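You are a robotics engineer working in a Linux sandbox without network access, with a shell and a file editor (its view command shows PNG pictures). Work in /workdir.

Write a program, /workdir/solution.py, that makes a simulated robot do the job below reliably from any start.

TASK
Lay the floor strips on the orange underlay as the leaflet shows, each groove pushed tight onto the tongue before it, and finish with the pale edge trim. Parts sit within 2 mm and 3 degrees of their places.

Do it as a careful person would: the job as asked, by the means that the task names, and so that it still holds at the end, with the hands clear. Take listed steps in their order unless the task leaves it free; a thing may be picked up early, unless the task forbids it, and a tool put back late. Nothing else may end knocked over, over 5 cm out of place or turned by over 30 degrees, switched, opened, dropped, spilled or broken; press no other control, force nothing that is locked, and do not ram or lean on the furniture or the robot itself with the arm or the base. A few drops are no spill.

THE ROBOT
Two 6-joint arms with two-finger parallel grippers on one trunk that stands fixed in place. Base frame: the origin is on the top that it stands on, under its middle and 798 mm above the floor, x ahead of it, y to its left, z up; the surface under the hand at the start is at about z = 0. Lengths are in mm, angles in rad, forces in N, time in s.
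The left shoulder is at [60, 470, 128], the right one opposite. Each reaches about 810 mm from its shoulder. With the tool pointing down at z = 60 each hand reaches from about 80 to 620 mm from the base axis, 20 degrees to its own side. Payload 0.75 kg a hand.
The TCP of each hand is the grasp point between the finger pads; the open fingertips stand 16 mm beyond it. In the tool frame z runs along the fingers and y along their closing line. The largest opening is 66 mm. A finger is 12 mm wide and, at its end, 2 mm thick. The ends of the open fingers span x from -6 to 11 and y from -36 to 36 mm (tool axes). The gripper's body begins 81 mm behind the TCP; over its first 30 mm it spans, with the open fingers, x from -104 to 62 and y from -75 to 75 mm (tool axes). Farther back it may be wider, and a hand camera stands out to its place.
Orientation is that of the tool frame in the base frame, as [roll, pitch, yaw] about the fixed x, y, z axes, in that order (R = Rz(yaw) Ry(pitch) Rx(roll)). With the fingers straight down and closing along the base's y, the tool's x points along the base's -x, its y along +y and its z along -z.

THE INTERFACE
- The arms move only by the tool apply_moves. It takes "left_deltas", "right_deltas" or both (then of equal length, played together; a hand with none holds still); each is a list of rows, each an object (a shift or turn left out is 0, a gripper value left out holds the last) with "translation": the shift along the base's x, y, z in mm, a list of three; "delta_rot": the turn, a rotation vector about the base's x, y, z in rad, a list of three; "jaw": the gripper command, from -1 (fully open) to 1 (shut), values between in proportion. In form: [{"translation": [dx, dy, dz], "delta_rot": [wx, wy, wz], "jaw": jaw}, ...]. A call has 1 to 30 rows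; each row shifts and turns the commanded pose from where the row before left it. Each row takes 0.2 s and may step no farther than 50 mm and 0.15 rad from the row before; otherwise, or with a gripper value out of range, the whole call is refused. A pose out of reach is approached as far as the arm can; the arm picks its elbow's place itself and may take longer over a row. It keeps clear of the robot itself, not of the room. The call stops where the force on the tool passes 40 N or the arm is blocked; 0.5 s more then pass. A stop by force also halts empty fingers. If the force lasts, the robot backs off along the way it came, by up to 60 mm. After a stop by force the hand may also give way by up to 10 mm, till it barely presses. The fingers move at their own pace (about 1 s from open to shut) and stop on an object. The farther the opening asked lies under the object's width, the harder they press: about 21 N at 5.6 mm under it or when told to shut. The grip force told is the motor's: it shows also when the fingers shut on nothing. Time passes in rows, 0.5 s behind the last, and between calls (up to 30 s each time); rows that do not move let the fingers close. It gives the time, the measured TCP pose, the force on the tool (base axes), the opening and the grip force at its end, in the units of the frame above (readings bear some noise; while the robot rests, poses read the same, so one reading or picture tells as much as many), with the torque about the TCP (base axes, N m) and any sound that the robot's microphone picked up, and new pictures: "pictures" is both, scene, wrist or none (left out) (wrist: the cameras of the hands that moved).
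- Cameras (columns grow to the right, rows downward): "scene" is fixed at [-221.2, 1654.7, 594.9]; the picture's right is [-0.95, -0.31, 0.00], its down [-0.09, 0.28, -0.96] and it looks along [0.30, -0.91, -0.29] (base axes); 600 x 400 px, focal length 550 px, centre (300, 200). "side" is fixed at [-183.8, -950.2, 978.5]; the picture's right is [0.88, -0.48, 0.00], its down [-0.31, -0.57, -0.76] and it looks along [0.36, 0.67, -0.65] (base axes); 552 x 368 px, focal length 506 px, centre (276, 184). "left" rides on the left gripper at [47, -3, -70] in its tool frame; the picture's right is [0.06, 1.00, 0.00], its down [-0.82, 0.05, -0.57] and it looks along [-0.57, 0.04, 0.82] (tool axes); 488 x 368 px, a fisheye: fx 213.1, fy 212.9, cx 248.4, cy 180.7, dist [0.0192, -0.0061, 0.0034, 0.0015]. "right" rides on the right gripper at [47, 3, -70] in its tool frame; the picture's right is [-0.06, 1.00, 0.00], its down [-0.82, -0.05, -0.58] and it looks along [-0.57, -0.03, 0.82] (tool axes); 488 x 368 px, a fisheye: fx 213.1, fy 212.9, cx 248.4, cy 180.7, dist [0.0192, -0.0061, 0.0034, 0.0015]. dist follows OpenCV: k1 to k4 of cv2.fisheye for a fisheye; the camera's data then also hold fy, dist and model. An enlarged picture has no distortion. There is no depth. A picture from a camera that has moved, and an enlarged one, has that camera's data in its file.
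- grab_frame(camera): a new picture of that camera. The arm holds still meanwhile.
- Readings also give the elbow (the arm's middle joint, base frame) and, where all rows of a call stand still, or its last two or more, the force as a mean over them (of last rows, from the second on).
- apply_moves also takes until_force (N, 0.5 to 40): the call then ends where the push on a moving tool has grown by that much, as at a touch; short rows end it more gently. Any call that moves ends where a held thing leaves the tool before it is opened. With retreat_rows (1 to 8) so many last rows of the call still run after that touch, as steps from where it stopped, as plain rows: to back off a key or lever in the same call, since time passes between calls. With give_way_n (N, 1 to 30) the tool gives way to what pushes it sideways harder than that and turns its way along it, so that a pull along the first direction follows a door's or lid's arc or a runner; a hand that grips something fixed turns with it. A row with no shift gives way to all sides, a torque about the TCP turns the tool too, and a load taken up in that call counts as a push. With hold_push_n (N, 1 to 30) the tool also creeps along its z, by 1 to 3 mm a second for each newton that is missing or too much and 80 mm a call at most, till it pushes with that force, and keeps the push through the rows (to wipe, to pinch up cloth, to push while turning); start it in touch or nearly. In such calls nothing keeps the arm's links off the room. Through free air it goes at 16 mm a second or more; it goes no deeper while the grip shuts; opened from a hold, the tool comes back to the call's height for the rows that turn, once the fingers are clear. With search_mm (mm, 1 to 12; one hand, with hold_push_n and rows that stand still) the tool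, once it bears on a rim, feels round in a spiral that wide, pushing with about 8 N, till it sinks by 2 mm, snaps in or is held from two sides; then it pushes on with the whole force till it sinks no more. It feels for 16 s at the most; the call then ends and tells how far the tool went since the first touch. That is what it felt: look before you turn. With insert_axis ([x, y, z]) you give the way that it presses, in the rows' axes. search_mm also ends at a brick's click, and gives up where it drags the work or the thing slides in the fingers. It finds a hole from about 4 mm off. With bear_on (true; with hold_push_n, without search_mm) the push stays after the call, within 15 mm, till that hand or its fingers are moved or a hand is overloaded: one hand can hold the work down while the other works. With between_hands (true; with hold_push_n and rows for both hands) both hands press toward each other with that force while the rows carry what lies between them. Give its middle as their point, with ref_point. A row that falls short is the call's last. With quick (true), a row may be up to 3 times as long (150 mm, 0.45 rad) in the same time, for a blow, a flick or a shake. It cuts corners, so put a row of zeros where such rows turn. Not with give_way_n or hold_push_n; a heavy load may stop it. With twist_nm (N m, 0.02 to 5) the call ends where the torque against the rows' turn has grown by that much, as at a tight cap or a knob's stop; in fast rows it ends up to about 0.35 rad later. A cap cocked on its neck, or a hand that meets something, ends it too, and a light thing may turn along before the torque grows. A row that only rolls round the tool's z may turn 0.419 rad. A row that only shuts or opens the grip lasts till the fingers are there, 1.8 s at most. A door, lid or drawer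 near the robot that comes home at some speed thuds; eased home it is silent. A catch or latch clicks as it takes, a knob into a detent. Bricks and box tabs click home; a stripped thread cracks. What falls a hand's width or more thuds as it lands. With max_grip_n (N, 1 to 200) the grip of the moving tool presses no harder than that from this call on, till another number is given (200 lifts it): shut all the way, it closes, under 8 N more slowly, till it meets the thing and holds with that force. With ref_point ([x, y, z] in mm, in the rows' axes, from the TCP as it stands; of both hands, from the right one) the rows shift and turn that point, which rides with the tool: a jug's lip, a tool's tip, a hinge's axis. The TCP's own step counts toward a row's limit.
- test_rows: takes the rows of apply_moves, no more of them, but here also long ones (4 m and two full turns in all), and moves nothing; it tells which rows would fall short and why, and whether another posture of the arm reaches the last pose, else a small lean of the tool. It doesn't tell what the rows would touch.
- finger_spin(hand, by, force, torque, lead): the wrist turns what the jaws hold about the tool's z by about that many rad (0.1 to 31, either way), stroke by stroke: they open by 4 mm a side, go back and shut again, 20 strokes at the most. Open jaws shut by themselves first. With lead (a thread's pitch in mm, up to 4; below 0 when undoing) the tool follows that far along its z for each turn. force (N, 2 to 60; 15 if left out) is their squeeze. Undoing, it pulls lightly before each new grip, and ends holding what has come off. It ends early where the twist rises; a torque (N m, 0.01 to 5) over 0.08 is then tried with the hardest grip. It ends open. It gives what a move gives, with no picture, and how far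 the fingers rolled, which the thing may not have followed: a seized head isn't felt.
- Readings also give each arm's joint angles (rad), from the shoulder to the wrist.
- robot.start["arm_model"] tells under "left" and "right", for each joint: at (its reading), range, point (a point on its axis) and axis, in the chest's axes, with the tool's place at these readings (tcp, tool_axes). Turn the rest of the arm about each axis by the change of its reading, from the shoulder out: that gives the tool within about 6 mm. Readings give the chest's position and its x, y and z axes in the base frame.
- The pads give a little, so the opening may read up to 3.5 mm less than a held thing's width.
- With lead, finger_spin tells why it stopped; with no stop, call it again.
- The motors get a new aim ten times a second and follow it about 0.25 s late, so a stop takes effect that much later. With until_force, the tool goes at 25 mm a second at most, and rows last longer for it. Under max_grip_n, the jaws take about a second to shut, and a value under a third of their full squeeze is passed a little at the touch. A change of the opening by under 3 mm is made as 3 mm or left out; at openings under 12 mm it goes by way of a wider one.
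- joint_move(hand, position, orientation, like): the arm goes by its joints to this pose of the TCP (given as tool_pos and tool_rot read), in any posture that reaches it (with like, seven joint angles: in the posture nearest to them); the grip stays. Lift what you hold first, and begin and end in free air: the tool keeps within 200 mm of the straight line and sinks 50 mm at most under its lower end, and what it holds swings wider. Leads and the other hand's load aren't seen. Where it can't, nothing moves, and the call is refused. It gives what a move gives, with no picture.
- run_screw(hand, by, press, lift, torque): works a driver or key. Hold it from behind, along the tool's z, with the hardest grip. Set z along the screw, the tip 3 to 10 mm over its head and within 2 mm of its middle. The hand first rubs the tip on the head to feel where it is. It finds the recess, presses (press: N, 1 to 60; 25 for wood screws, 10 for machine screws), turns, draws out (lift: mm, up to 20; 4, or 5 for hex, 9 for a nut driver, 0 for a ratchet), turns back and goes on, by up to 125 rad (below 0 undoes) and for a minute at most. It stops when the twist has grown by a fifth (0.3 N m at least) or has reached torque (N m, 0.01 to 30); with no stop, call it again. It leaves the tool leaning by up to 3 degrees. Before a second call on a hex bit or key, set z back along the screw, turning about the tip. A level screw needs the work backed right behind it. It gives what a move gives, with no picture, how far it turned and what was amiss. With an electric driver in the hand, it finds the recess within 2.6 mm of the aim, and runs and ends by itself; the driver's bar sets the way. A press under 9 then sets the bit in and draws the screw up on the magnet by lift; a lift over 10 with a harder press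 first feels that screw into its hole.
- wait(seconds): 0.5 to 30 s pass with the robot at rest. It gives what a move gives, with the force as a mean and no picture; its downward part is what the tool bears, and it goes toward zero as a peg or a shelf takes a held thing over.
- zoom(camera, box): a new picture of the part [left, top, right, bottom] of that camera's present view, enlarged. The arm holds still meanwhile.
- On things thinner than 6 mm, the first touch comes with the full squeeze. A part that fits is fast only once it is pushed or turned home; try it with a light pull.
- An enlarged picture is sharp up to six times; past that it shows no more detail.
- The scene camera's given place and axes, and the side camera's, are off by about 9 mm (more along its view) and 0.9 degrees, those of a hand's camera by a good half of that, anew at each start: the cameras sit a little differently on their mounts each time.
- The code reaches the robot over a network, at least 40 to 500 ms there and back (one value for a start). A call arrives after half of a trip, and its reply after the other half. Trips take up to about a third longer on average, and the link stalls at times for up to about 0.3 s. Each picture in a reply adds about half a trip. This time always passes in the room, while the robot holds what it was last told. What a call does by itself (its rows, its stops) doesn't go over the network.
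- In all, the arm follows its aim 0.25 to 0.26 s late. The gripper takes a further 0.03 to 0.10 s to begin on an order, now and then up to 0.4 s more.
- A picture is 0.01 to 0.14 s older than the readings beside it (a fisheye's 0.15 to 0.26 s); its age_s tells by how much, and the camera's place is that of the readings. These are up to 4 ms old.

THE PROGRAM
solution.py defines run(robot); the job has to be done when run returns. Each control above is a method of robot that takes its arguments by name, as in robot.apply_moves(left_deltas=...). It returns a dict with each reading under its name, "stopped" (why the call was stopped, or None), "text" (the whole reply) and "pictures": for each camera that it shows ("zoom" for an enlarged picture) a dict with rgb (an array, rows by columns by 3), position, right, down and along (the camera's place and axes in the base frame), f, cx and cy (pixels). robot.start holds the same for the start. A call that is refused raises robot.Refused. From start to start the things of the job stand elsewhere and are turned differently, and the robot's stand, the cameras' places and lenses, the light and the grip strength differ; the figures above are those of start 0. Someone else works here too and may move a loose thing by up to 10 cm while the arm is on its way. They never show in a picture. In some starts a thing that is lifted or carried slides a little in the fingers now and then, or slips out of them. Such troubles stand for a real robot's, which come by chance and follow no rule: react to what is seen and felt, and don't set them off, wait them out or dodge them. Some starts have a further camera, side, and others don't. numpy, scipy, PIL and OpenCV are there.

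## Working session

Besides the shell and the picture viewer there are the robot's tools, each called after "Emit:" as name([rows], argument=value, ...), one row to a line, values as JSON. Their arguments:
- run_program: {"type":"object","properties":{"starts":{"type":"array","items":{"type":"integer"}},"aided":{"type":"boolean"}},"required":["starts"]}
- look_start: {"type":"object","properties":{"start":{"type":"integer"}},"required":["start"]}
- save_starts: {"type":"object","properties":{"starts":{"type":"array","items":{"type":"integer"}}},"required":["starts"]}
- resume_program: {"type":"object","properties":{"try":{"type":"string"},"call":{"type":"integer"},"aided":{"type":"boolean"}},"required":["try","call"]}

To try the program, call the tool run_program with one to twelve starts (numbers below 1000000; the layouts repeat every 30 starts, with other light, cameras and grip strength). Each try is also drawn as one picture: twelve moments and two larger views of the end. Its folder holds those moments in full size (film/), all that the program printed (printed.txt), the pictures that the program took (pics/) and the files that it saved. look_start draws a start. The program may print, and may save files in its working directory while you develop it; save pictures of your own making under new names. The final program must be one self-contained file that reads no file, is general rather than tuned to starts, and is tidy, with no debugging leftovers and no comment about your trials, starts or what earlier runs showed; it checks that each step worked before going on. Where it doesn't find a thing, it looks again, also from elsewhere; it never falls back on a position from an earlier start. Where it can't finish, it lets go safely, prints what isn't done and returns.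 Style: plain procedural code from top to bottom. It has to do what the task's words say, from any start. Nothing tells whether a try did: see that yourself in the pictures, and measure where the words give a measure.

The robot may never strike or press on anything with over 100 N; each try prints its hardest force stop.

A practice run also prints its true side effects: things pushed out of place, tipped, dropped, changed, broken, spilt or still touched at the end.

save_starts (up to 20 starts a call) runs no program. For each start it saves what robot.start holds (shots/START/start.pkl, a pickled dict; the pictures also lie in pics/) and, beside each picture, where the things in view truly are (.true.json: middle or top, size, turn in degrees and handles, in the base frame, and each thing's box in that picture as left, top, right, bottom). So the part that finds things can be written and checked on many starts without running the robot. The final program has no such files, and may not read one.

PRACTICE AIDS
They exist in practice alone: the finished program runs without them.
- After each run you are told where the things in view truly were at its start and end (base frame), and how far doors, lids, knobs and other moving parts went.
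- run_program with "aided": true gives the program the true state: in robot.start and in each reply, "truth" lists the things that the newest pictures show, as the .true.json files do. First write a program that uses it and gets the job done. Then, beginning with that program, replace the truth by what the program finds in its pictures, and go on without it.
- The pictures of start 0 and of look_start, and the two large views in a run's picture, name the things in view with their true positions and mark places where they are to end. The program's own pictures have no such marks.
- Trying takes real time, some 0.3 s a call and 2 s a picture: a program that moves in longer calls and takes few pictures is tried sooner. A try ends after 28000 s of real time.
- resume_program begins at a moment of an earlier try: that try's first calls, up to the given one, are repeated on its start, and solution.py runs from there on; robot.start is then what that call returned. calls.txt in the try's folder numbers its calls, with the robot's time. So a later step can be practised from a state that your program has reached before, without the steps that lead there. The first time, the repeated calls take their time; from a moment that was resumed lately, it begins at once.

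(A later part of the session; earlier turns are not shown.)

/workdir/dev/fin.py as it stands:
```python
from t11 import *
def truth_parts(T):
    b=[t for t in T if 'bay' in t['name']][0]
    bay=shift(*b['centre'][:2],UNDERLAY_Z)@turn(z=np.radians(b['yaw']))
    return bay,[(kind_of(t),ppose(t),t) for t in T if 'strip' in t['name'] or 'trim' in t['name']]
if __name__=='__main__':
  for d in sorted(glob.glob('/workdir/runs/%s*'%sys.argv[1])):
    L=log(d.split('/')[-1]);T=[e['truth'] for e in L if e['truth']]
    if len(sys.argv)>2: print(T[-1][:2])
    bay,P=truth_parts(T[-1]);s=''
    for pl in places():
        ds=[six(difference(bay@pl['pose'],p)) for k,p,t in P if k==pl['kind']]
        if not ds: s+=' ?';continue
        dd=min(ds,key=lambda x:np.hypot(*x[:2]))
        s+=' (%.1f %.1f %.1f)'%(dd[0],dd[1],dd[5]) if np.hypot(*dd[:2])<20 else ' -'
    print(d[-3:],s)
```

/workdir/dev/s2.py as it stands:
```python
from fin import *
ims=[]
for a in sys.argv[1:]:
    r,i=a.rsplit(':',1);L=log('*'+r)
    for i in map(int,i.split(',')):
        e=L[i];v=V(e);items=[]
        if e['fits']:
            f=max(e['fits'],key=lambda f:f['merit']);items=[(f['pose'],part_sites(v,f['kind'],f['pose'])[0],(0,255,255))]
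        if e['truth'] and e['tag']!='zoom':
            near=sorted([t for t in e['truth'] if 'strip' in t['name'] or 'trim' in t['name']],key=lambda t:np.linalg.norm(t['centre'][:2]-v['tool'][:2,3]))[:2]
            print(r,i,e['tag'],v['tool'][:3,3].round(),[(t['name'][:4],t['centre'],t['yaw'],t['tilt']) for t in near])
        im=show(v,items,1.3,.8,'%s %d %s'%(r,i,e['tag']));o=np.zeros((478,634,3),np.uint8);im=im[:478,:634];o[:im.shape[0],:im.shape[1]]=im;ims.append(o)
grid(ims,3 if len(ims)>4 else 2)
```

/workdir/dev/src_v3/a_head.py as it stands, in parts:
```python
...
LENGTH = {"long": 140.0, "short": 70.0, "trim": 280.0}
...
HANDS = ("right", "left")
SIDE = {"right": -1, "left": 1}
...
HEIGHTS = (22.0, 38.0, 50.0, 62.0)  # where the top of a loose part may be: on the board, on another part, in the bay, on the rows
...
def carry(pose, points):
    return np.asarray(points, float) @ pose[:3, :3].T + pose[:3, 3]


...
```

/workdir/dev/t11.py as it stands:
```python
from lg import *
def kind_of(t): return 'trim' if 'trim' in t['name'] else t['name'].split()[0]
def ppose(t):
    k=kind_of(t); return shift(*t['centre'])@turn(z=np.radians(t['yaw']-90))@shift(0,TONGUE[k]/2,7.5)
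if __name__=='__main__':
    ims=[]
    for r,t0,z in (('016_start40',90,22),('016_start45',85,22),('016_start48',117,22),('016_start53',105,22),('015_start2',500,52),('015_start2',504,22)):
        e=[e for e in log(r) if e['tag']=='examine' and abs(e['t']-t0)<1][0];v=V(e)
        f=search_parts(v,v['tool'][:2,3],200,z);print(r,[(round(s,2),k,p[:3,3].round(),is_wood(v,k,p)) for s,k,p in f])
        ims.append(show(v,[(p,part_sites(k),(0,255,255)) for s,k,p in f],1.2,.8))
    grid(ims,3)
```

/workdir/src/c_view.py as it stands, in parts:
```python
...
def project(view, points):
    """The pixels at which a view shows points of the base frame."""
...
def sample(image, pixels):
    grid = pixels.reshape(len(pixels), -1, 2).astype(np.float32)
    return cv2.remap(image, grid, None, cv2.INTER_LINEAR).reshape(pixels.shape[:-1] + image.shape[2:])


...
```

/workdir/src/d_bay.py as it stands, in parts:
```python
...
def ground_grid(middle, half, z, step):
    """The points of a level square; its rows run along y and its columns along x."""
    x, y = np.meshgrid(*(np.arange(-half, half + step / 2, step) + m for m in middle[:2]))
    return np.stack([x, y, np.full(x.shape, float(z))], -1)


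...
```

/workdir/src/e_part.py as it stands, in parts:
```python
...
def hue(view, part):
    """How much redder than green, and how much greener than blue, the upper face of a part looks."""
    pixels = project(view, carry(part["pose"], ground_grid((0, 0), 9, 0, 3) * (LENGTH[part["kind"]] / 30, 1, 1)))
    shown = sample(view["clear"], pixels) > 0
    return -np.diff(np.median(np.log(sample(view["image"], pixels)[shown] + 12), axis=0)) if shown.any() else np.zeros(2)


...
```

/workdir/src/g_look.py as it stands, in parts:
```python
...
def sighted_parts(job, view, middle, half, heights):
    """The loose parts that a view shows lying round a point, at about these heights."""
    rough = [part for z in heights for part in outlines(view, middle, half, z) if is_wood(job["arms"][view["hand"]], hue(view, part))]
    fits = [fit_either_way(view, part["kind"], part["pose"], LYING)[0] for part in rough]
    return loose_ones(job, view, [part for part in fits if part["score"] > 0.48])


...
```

View /workdir/v1.png

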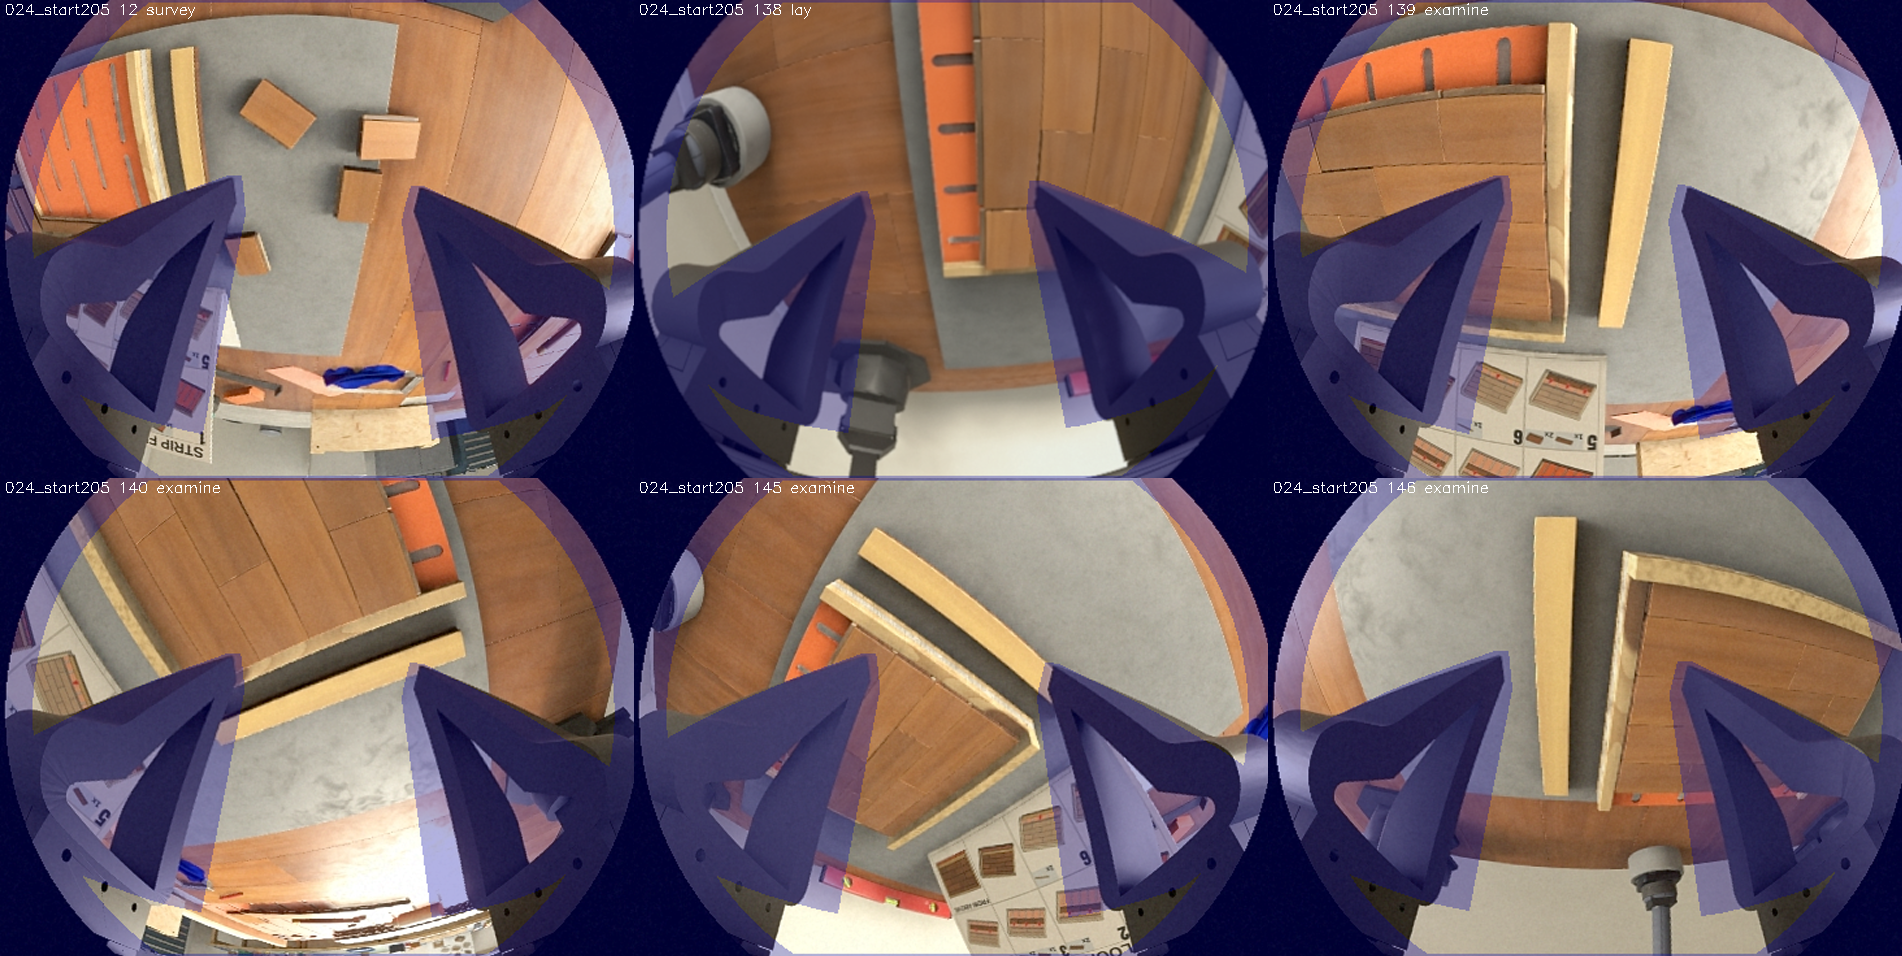

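```bash
cd /workdir/dev; cat > g5.py <<'E'
from fin import *
# hues of all survey sightings, real and phantom
R=[]
for d in sorted(glob.glob('/workdir/runs/02[34]*')):
    L=log(d.split('/')[-1])
    S=[e for e in L if e['tag']=='survey' and e['laid']==0][:6]
    T={}
    for e in S:
        for t in e['truth'] or []:
            if 'strip' in t['name'] or 'trim' in t['name']: T[t['name'],tuple(t['centre'])]=t
    for k,e in enumerate(S):
        v=V(e);job={'bay':e['bay'],'laid':[],'loose':[],'arms':{h:{'wood':np.array([.42,.4])} for h in HANDS}}
        target=np.array([(300,400,500)[k%3],350*SIDE[e['hand']]+e['bay'][1,3]/2])
        for f in sighted_parts(job,v,target,300,HEIGHTS[:1]):
            real=any(kind_of(t)==f['kind'] and np.linalg.norm(t['centre'][:2]-f['pose'][:2,3])<20 for t in T.values())
            px=project(v,carry(f['pose'],ground_grid((0,0),9,0,3)*(LENGTH[f['kind']]/30,1,1)));sh=sample(v['clear'],px)>0
            R.append((real,f['kind'],f['score'],hue(v,f),np.median(sample(v['image'],px)[sh])/np.median(v['image'][v['clear']>0]),np.median(sample(v['image'],px)[sh][:,0]),d[-3:],f['pose'][:3,3].round()))
for r in R:
    if not r[0] or r[3][1]<.27: print(r[0],r[1],'%.2f'%r[2],r[3],'%.2f %d'%r[4:6],*r[6:])
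print(len(R), np.percentile([r[5] for r in R if r[0] and r[1]=='trim'],[0,5,50]), np.percentile([r[5] for r in R if r[0] and r[1]!='trim'],[0,5,50]))
E
time python3 -W ignore g5.py
```

```text
False trim 0.52 [0.21 0.46] 1.29 203 192 [251. 223.  20.]
True short 0.74 [0.26 0.23] 1.11 186 192 [439. 472.  20.]
True short 0.74 [0.26 0.24] 1.10 177 192 [440. 471.  21.]
False short 0.56 [0.43 0.39] 0.91 149 193 [ 327. -323.   25.]
False trim 0.51 [0.48 0.41] 0.83 153 194 [ 188. -255.   20.]
False long 0.51 [0.52 0.48] 0.75 145 194 [ 395. -556.   23.]
False short 0.50 [0.19 0.17] 1.49 171 195 [ 601. -312.   34.]
False short 0.56 [0.51 0.52] 0.98 154 195 [ 319. -426.   18.]
False short 0.57 [0.49 0.49] 0.76 118 195 [ 321. -343.   22.]
False trim 0.53 [0.1  0.06] 0.52 92 197 [349. 150.  21.]
False short 0.55 [0.39 0.37] 0.89 168 197 [ 320. -321.   29.]
False short 0.54 [0.45 0.44] 0.89 153 198 [ 329. -373.   21.]
False trim 0.49 [0.1 0.1] 0.40 48 198 [ 342. -252.   17.]
False trim 0.53 [0.06 0.09] 0.49 62 199 [356.  95.  22.]
False long 0.49 [0.18 0.4 ] 0.89 174 199 [430. 127.  41.]
False short 0.56 [0.41 0.37] 0.95 149 199 [ 453. -461.   21.]
False short 0.56 [0.43 0.41] 0.89 159 199 [ 322. -373.   23.]
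False trim 0.54 [0.08 0.07] 0.42 51 199 [ 333. -254.   21.]
False long 0.51 [0.14 0.41] 1.31 231 200 [434. 169.  21.]
False short 0.52 [0.38 0.37] 0.89 115 200 [ 426. -408.   18.]
False short 0.49 [0.4 0.4] 0.92 121 200 [ 330. -326.   23.]
False short 0.50 [0.34 0.3 ] 0.88 109 200 [ 276. -235.   21.]
False short 0.53 [0.37 0.38] 0.82 102 200 [ 330. -404.   27.]
False short 0.53 [0.41 0.41] 0.91 119 200 [ 330. -325.   23.]
False short 0.53 [0.37 0.36] 0.75 101 200 [ 436. -322.   22.]
False short 0.48 [0.36 0.37] 0.80 106 200 [ 500. -326.   23.]
False short 0.56 [0.36 0.32] 0.82 108 200 [ 496. -242.   22.]
False short 0.57 [0.46 0.44] 0.97 128 201 [ 324. -327.   21.]
True short 0.83 [0.32 0.27] 1.12 225 202 [283. 426.  19.]
False short 0.56 [0.42 0.41] 0.89 144 202 [ 318. -326.   26.]
True short 0.63 [0.33 0.26] 1.12 229 203 [318. 404.  24.]
False trim 0.58 [0.44 0.38] 0.75 142 204 [192. 344.  28.]
False trim 0.54 [0.12 0.14] 0.56 68 204 [365. 141.  25.]
False long 0.48 [0.21 0.45] 0.88 216 204 [441. 160.  30.]
False short 0.49 [0.44 0.4 ] 0.98 126 204 [ 499. -332.   27.]
False short 0.49 [0.48 0.48] 1.00 134 204 [ 325. -326.   22.]
False short 0.51 [0.47 0.46] 0.84 112 204 [ 429. -249.   22.]
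False short 0.48 [0.45 0.42] 0.78 102 204 [ 330. -248.   23.]
False short 0.49 [0.48 0.45] 0.79 103 204 [ 427. -248.   21.]
False trim 0.48 [0.1  0.15] 0.52 73 205 [373. 143.  20.]
False trim 0.54 [0.07 0.15] 0.41 42 205 [ 346. -202.   18.]
True short 0.85 [0.28 0.23] 1.14 246 206 [352. 422.  23.]
False trim 0.52 [0.2 0.4] 1.23 243 206 [258. 168.  23.]
True short 0.70 [0.29 0.23] 1.14 251 206 [350. 417.  22.]
False short 0.56 [0.39 0.32] 0.83 121 206 [ 318. -243.   21.]
False short 0.53 [0.43 0.4 ] 0.92 140 206 [ 318. -322.   23.]
False long 0.49 [0.2  0.42] 1.29 187 208 [429. 177.  21.]
False short 0.50 [0.37 0.3 ] 0.94 119 208 [ 500. -319.   21.]
False short 0.50 [0.39 0.35] 0.80 105 208 [ 326. -238.   23.]
False long 0.50 [0.43 0.38] 0.71 116 208 [ 386. -558.   22.]
False trim 0.56 [0.08 0.09] 0.52 73 209 [335. 146.  20.]
False short 0.51 [0.39 0.41] 0.95 122 209 [ 492. -327.   21.]
False short 0.50 [0.4  0.44] 0.88 115 209 [ 422. -326.   28.]
False short 0.48 [0.45 0.48] 0.95 131 209 [ 252. -327.   20.]
False short 0.53 [0.45 0.49] 0.96 131 209 [ 323. -324.   24.]
False short 0.58 [0.41 0.42] 0.92 120 209 [ 422. -246.   22.]
False short 0.49 [0.41 0.42] 0.92 130 209 [ 493. -245.   23.]
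False long 0.50 [0.22 0.45] 1.29 219 233 [303. 170.  28.]
False trim 0.51 [0.22 0.45] 1.27 224 233 [342. 169.  23.]
False long 0.51 [0.15 0.43] 1.07 228 240 [426. 216.  24.]
False short 0.57 [0.4  0.41] 0.90 131 240 [ 317. -357.   14.]
False short 0.56 [0.42 0.44] 0.99 147 240 [ 317. -274.   22.]
True short 0.72 [0.31 0.24] 1.09 176 242 [451. 426.  20.]
True short 0.79 [0.29 0.22] 1.10 199 242 [451. 426.  18.]
False short 0.54 [0.41 0.39] 0.84 145 242 [ 323. -325.   25.]
True short 0.69 [0.27 0.22] 1.02 178 247 [287. 430.  15.]
False trim 0.52 [0.18 0.41] 1.30 208 247 [313. 222.  23.]
False short 0.53 [0.19 0.41] 1.27 208 247 [390. 209.  20.]
True short 0.81 [0.27 0.25] 1.26 254 251 [315. 418.  22.]
False long 0.51 [0.48 0.43] 0.72 105 251 [ 398. -559.   21.]
572 [173.06 183.71 227.89] [ 88.54 103.89 142.51]
real	6m9.769s
user	8m2.018s
sys	0m7.669s
```

```bash
cd /workdir; sed -n '/^t200 .*STOP/,/^t338/p' runs/024_start205/out.txt | grep -v "      \. [lr] " | cut -c1-170 | head -40; cd dev; python3 -W ignore s2.py 024_start205:31,32,33,36,37,38
```

```text
t200    STOP stopped in row 10 (right hand): the held thing left the tool; the commanded pose is now the measured one [] [464.4 -303.7 98.1 y177] op 0.0
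t200   hover right {long [70.0 69.5 15.0 y0]} [-1.2 -2.5 -0.8 y180] [76.0 51.5 23.8 y0] -> None #120 v27 cpu0
t200  bring right {long [504.1 -449.7 25.8 y61] s1.00} {long [70.0 69.5 15.0 y0]} [-1.2 -2.5 -0.8 y180] None -> False #120 v27 cpu0
t204       . bay [ 0.8  1.1 -0.1] True
t216    tumbled 0.91(476,-336,33 t8) 0.24(327,-322,39 t6) 0.23(463,-291,32 t4) 0.20(482,-383,23 t16)
t234    tumbled 0.83(476,-336,32 t1) 0.23(664,-220,23 t12) 0.18(326,-322,39 t18) 0.17(455,-479,22 t19)
t234   trace_tumbled {long [465.8 -301.3 24.0 y-3] s1.00} True -> False #139 v36 cpu18
t260  examine {long [465.8 -301.3 24.0 y-3] s1.00} -> False #143 v38 cpu28
t260    LOST [ 465.8 -301.3   16.5] tilt 0  awk 5 | true [460.0, -322.0, 17.0] y-181 tilt 0
t274       . bay [-0.1  0.  -0.1] True
t284       . fit [-0.   0.  -0.1 -0.6 -0.1  0.1] s0.80 m30.1 True
t284       . fit [-0.1 -0.1 -0.4 -0.1 -0.4  0.1] s0.83 m26.8 True
t284       . fit [ 0.1  0.3 -0.5 -0.3  0.4 -0.1] s0.52 m24.5 True
t284       . fit [-0.2 -0.1 -0.6 -0.1 -0.2 -0.1] s0.52 m17.6 True
t284   tongue_side { } {long [476.6 -336.8 41.4 y12] s1.00} -> True #150 v41 cpu0
t284   is_upside_down { } {long [476.6 -336.5 40.7 y12] s1.00} -> False #150 v41 cpu0
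t284  examine {long [469.4 -324.6 23.2 y178] s0.82} -> True #150 v41 cpu1
t284  plan {long [476.6 -336.5 40.7 y12] s1.00} {long [70.0 69.5 15.0 y0]} -> (right [-0.0 -2.5 2.0 y180] None) #150 v41 cpu0
t293       . fit [ 0.3  0.5  0.2  0.3  1.3 -0. ] s0.80 m36.1 True
t301  pick right {long [476.6 -336.5 40.7 y12] s1.00} [-0.0 -2.5 2.0 y180] -> [-0.5 -2.5 -0.2 y180] #160 v42 cpu0
t306       . fit [ 0.8  0.  -0.4  0.4 -0.4 -0.9] s0.74 m26.7 True
t306       . fit [2.5 1.1 3.1 0.6 5.1 0. ] s0.58 m17.4 True
t306       . fit [-0.3  0.  -0.   0.3 -8.9 -1. ] s0.70 m23.2 True
t306       . fit [ 3.5  0.2 -0.5  0.1 16.1 -0.8] s0.52 m14.3 True
t306       . fit [ -1.3   0.1   0.7   0.8 -16.7  -1.2] s0.71 m18.8 True
t306       . fit [-0.3  0.8 10.7 -0.2  2.6 -0.4] s0.31 m2.3 False
t306       . fit [ -1.5  -0.2   0.1   0.3 -24.7  -1.2] s0.29 m10.8 True
t306       . fit [ 1.1  1.4  2.5 -0.4 -0.2 -0.9] s0.57 m12.6 True
t306       . fit [ 0.7 -1.9 -0.4 15.  -0.2 -0.9] s0.58 m16.8 True
t306       . bay [-1.   1.   0.1] True
t306   hover right {long [70.0 69.5 15.0 y0]} [-0.5 -2.5 -0.2 y180] [76.0 51.5 23.8 y0] -> [-1.3 -2.5 0.2 y-179] #163 v43 cpu0
t317   insert right {long [70.0 69.5 15.0 y0]} [-1.3 -2.5 0.2 y-179] -> True #172 v43 cpu0
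t320  bring right {long [476.6 -336.5 40.7 y12] s1.00} {long [70.0 69.5 15.0 y0]} [-0.5 -2.5 -0.2 y180] None -> True #174 v43 cpu0
t321       . fit [ 0.1  1.6  1.8  0.1  0.1 -0. ] s0.75 m35.8 True
t321  look_back right {long [406.8 -97.5 47.0 y-90] s1.00} -> True #176 v44 cpu0
t334   push {long [70.0 69.5 15.0 y0]} 0.00 16.44 1 -> None #187 v44 cpu0
t338    widest_gap {long [70.0 69.5 15.0 y0]} -> (0.28 36.67 { }) #190 v45 cpu0
024_start205 31 trace_tumbled [ 530. -299.  188.] [('long', [470.0, -339.0, 32.0], 102.0, 0), ('long', [460.0, -322.0, 17.0], -91.0, 0)]
024_start205 32 trace_tumbled [ 402. -303.  192.] [('long', [460.0, -322.0, 17.0], -91.0, 0), ('long', [470.0, -339.0, 32.0], 102.0, 0)]
024_start205 33 trace_tumbled [ 530. -364.  189.] [('long', [470.0, -339.0, 32.0], 102.0, 0), ('long', [460.0, -322.0, 17.0], -91.0, 0)]
024_start205 36 trace_tumbled [ 530. -238.  188.] [('long', [460.0, -322.0, 17.0], -91.0, 0), ('long', [470.0, -339.0, 32.0], 102.0, 0)]
024_start205 37 examine [ 468. -306.  194.] [('long', [460.0, -322.0, 17.0], -91.0, 0), ('long', [470.0, -339.0, 32.0], 102.0, 0)]
024_start205 38 examine [ 472. -283.  193.] [('long', [460.0, -322.0, 17.0], -91.0, 0), ('long', [470.0, -339.0, 32.0], 102.0, 0)]
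```

View /workdir/v1.png

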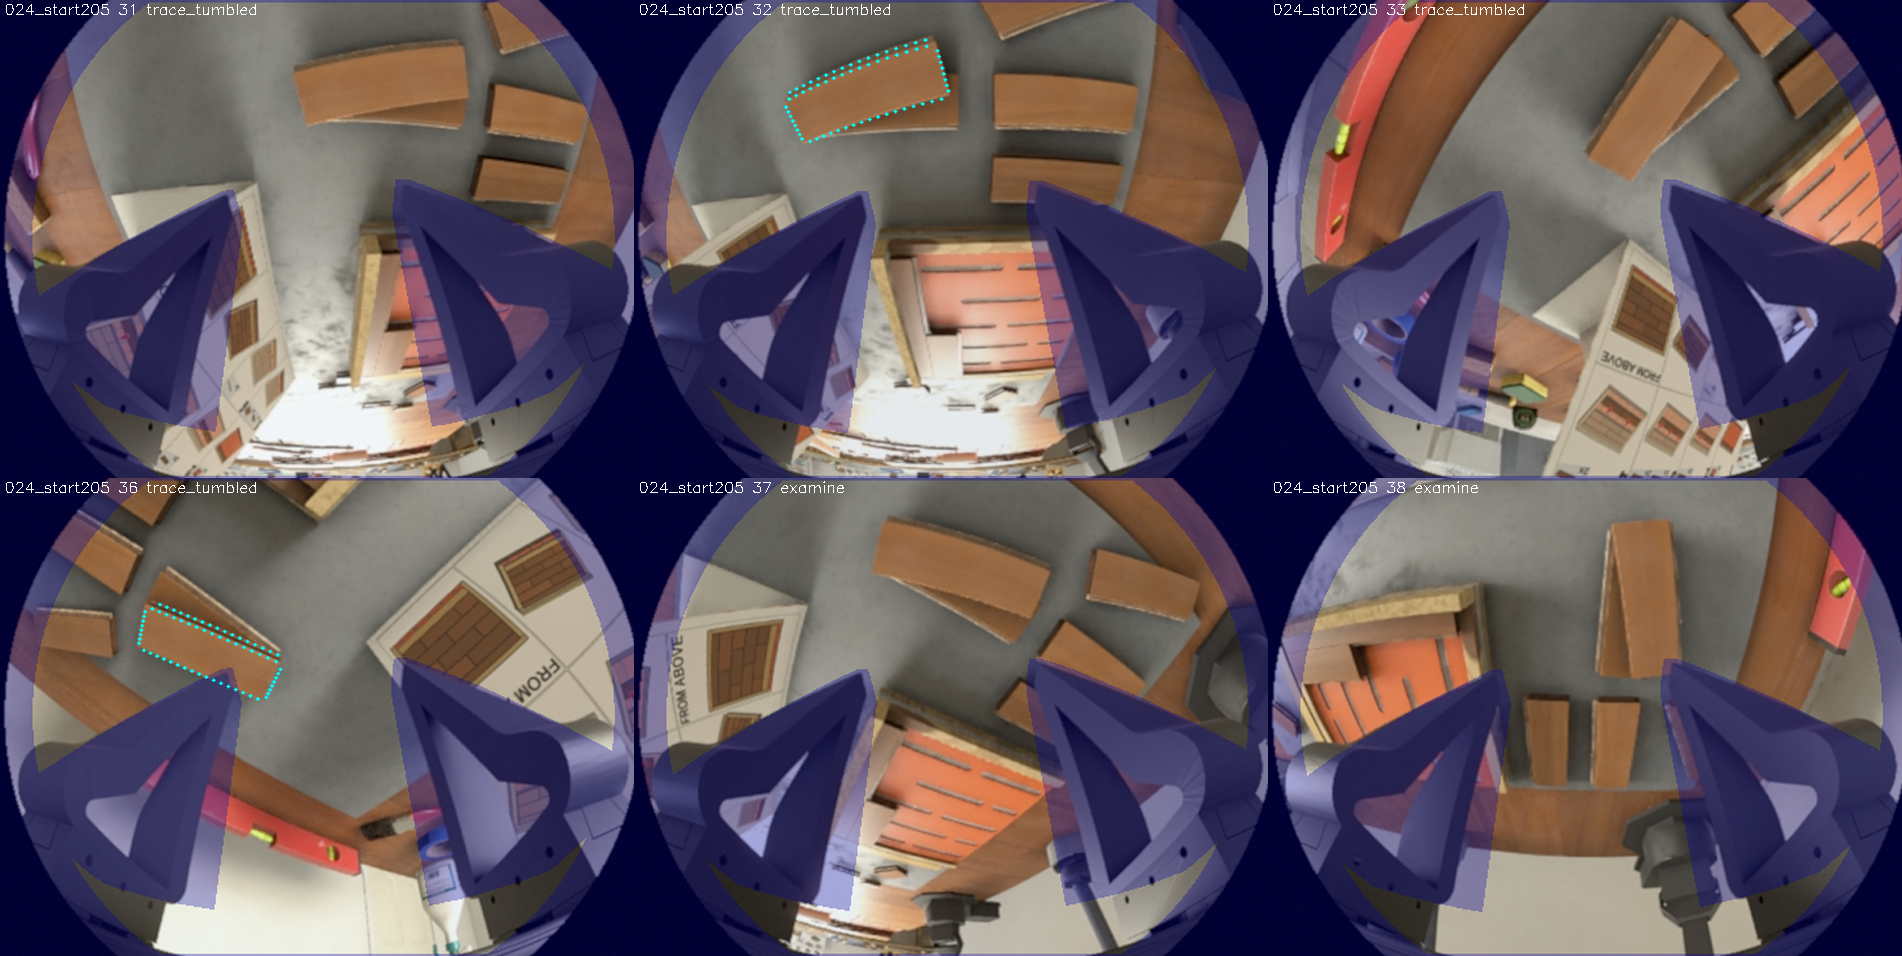

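```bash
cd /workdir; sed -n '/^t421 lay/,/^t484/p' runs/024_start206/out.txt | cut -c1-170 | head -80; cat dev/ed.py
```

```text
t421 lay {long [0.0 24.5 15.0 y0]} -> True #293 v62 cpu4
t426       . fit [ 0.2  0.2  0.2 -0.6  0.3 -0.3] s0.76 m21.5 True
t426       . fit [ 0.9 -0.2 -1.1  0.1  0.6  0.1] s0.82 m19.1 True
t426       . fit [-0.9  0.1 -2.3  0.2 -0.6  0.6] s0.81 m22.7 True
t426       . fit [ 0.  -0.1 -1.2  0.  -0.2  0.1] s0.83 m19.3 True
t426   tongue_side { } {short [503.7 287.1 25.7 y120] s1.00} -> True #297 v64 cpu0
t426   is_upside_down { } {short [503.9 286.3 23.6 y120] s1.00} -> False #297 v64 cpu0
t426  examine {short [503.1 288.8 32.6 y-61] s0.83} -> True #297 v64 cpu2
t426  plan {short [503.9 286.3 23.6 y120] s1.00} {short [105.0 24.5 15.0 y0]} -> (left [-18.7 -2.5 2.2 y180] None) #297 v64 cpu0
t434       . l f [514.6 271.6  98. ] err [0.1 1.2 1.6] [-0.  0.  0.] F [-2.5 -3.6 -0.1] op 62.0
t436       . l f [514.6 271.6  53.3] err [-2.8  1.8  1.3] [-0.2  0.2  0. ] F [-0.6  2.5  1.8] op 62.0
t436       . fit [ 0.   0.1  0.6  0.5 -1.   0. ] s0.86 m28.1 True
t437       . l f [515.2 271.3  33.6] err [-1.   1.9  1.8] [ 0.1 -0.   0. ] F [-2.2 -5.8  0. ] op 62.0
t438       . l T [515.2 271.4  30.6] err [-1.8  1.7 -1.4] [-0.2 -0.3 -0. ] F [-0.9 -4.   0. ] op 62.0
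t439       . l T [515.3 271.4  28.6] err [-2.   2.   0.2] [-0.2 -0.5 -0. ] F [1.3 1.9 2.2] op 62.0
t440       . l T [515.3 271.4  26.6] err [-2.4  2.   1.2] [-0.3 -0.5 -0. ] F [-1.1 -1.7  4.7] op 62.0
t440       . l T [515.3 271.4  24.6] err [-2.3  1.9  3.1] [-0.3 -0.4  0.1] F [0.6 0.3 9.2] op 62.0
t442  pick left {short [503.9 286.3 23.6 y120] s1.00} [-18.7 -2.5 2.2 y180] -> [-16.4 -2.5 3.3 y180] #306 v65 cpu0
t450       . fit [-1.5 -0.3  2.4  0.7 -2.7  0. ] s0.61 m16.6 True
t450       . fit [-0.  -0.5 -0.3 -0.1  5.6 -0.3] s0.43 m15.6 False
t450       . fit [-1.3 -1.   2.5  0.1 -8.7 -0.8] s0.65 m11.3 True
t450       . fit [ 1.3  0.  -1.6  0.3  3.1 -0.1] s0.20 m6.4 False
t450       . fit [-0.7  0.   0.5  0.2 -0.7  0. ] s0.07 m-0.4 False
t450       . fit [-0.1 -0.1  0.6  0.1 -0.7 -0.1] s0.15 m5.9 False
t450       . fit [-0.4 -0.1  1.2  0.2  0.7  0.1] s0.09 m1.2 False
t450       . fit [ 0.1  0.6  0.2 -7.  -2.3 -0. ] s0.26 m6.8 False
t450       . fit [-2.5 -0.7  3.6  8.9 -0.9  0.7] s0.50 m10.0 False
t450       . bay [-0.2 -1.3 -0.1] True
t450   hover left {short [105.0 24.5 15.0 y0]} [-16.4 -2.5 3.3 y180] [111.0 6.5 23.8 y0] -> [-14.8 -2.2 1.7 y-180] #309 v66 cpu0
t450   insert left {short [105.0 24.5 15.0 y0]} [-14.8 -2.2 1.7 y-180] -> False #309 v66 cpu0
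t452       . fit [ 1.8 -1.3 -2.3  0.   0.2  0. ] s0.74 m16.0 True
t452       . fit [-0.2 -0.1 -0.1  0.5  0.  -0.2] s0.42 m12.9 False
t452       . fit [-1.6 -1.   0.3 -0.2 -5.8 -0.4] s0.76 m15.1 True
t452       . fit [-1.5  0.5 -5.3  0.   1.   0. ] s0.35 m9.7 False
t452       . fit [ 0.9 -0.2  3.6  0.2 -0.4 -0. ] s0.11 m0.1 False
t452       . fit [ 0.4 -0.1 -1.9  0.   1.   0.2] s0.16 m5.7 False
t452       . fit [ 2.4  0.2  2.9  0.2  0.3 -0. ] s0.08 m0.9 False
t452       . fit [ 0.2  0.  -0.3 -5.4  0.1  0.3] s0.20 m6.3 False
t452       . fit [-1.7 -0.4  0.1  8.2  2.9 -0.2] s0.27 m9.0 False
t452       . bay [-0.3  0.2 -0. ] True
t452   hover left {short [105.0 24.5 15.0 y0]} [-14.8 -2.2 1.7 y-180] [111.0 6.5 23.8 y0] -> [-16.7 -0.9 3.9 y-180] #311 v67 cpu0
t452   insert left {short [105.0 24.5 15.0 y0]} [-16.7 -0.9 3.9 y-180] -> False #311 v67 cpu0
t453       . fit [-1.9  0.2  0.7  0.3  2.4 -0.2] s0.69 m15.6 True
t453       . fit [ 1.2  0.   1.9  0.   2.  -0.2] s0.43 m13.0 False
t453       . fit [-3.   0.4  2.5  0.  -6.  -0.1] s0.72 m13.9 True
t453       . fit [-2.9 -0.6 -3.1  0.2  0.7 -0.2] s0.37 m10.2 False
t453       . fit [ -3.4   0.4   4.   -0.2 -15.    0.1] s0.74 m10.1 True
t453       . fit [-0.5  0.5 -1.8  0.   0.9  0.3] s0.17 m5.8 False
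t453       . fit [-1.1 -0.5  3.  -0.   0.5 -0.2] s0.14 m0.6 False
t453       . fit [-1.  -0.   0.6 -8.9  1.3  0.3] s0.22 m8.0 False
t453       . fit [ 1.3  1.  -1.6  2.7 -1.1 -0.3] s0.22 m7.7 False
t453       . bay [ 0.1 -0.1  0.1] True
t453   hover left {short [105.0 24.5 15.0 y0]} [-16.7 -0.9 3.9 y-180] [111.0 6.5 23.8 y0] -> [-14.9 -1.2 2.7 y-179] #313 v68 cpu0
t455       . l f [ 348.2 -124.9   74.8] err [-1.2  0.8  3.4] [-0.1  0.1 -0.2] F [10.4  5.7 -0.8] op 49.0
t456       . l f [ 348.2 -124.9   74.8] err [-1.4 -0.3 -3.8] [0.2 0.2 0.2] F [0.8 0.2 1.4] op 49.0
t457       . l f [ 348.2 -124.9   56.8] err [-2.7 -2.  -2.9] [0.5 0.4 0.2] F [0.3 1.7 3.8] op 49.0
t458       . l T [ 348.2 -120.9   56.8] err [-0.3 -1.3 -1.4] [ 0.2  0.1 -0.1] F [ 4.5  2.2 -3. ] op 49.0
t459       . l T [ 348.2 -118.9   56.8] err [-0.4 -0.8  0.6] [ 0.3  0.3 -0.1] F [10.3  6.7 -0.5] op 49.0
t460       . l T [ 348.2 -116.9   56.8] err [ 0.8 -2.1  0.9] [ 0.3 -0.  -0.1] F [13.5  7.5 -1.4] op 49.0
t460       . l T [ 348.2 -114.9   56.8] err [ 2.5 -3.1  1.8] [ 0.2 -0.3 -0.1] F [15.3  7.3 -1.4] op 49.0
t462       . l T [ 348.2 -116.1   47.2] err [ 2.5 -2.5  4. ] [-0.2 -0.7  0.3] F [-7.4 -5.9  1.6] op 49.0
t462   insert left {short [105.0 24.5 15.0 y0]} [-14.9 -1.2 2.7 y-179] -> True #321 v68 cpu0
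t464  bring left {short [503.9 286.3 23.6 y120] s1.00} {short [105.0 24.5 15.0 y0]} [-16.4 -2.5 3.3 y180] None -> True #323 v68 cpu1
t465       . fit [ 0.8 -2.   0.4 -0.2  0.  -1.3] s0.64 m19.9 True
t465  look_back left {short [349.3 -133.1 47.0 y-90] s1.00} -> True #325 v69 cpu0
t467       . l f [ 305.3 -126.8   98. ] err [-0.1 -2.5 -1.6] [0.  0.2 0.2] F [ 6.1  3.9 -1.7] op 0.0
t468       . l f [ 305.3 -126.8   73.8] err [ 0.6 -2.  -3.7] [0.  0.4 0.2] F [2.2 1.1 2. ] op 0.0
t470       . l f [ 305.3 -126.8   51.8] err [-0.7 -0.6 -1.6] [0.  0.2 0.1] F [-0.4 -1.2  3.7] op 0.0
t471       . l T [ 329.3 -127.    51.8] err [ 0.7 -0.5  0.7] [0.1 0.1 0. ] F [-8.9 -5.  -0.8] op 0.0
t472       . l T [ 331.3 -127.    51.8] err [ 0.5 -0.3  0.5] [0.1 0.1 0. ] F [-8.3 -5.9 -0.1] op 0.0
t472       . l T [ 333.3 -127.    51.8] err [ 0.1 -0.2  0.2] [ 0.1  0.1 -0. ] F [-7.1 -4.  -0.1] op 0.0
t473       . l T [ 335.3 -127.    51.8] err [ 1.2 -0.8 -0. ] [ 0.2 -0.  -0. ] F [-9.6 -7.2  0. ] op 0.0
t474       . l T [ 337.3 -127.    51.8] err [ 1.6 -2.5  0. ] [ 0.3 -0.   0.1] F [-8.1 -6.  -0.8] op 0.0
t475       . l T [ 339.3 -127.    51.8] err [ 2.1 -4.5 -0. ] [0.5 0.  0.1] F [-9.5 -6.6 -0.1] op 0.0
t476       . l T [ 341.3 -127.1   51.8] err [ 2.3 -6.4 -0. ] [ 0.6  0.2 -0. ] F [-13.2  -9.3   2.1] op 0.0
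t476       . l f [ 328.9 -129.3   51.8] err [-0.2  2.9 -1.5] [-0.1  0.1  0.1] F [11.4  7.6 -0.2] op 0.0
t476   push {short [105.0 24.5 15.0 y0]} 0.00 19.97 1 -> None #336 v69 cpu0
t484    widest_gap {short [105.0 24.5 15.0 y0]} -> (0.26 -20.00 { }) #340 v70 cpu0
import re
def sub(f,a,b):
    f='/workdir/src/'+f; s=open(f).read(); assert s.count(a)==1,(f,a,s.count(a)); open(f,'w').write(s.replace(a,b))
def redef(f,name,text):
    """replace a whole top-level function (text='' deletes it)"""
    f='/workdir/src/'+f; s=open(f).read()
    m=re.search(r'^def %s\(.*?(?=^\S|\Z)'%name,s,re.S|re.M); assert m,name
    open(f,'w').write(s[:m.start()]+(text.strip('\n')+'\n\n\n' if text else '')+s[m.end():])
```

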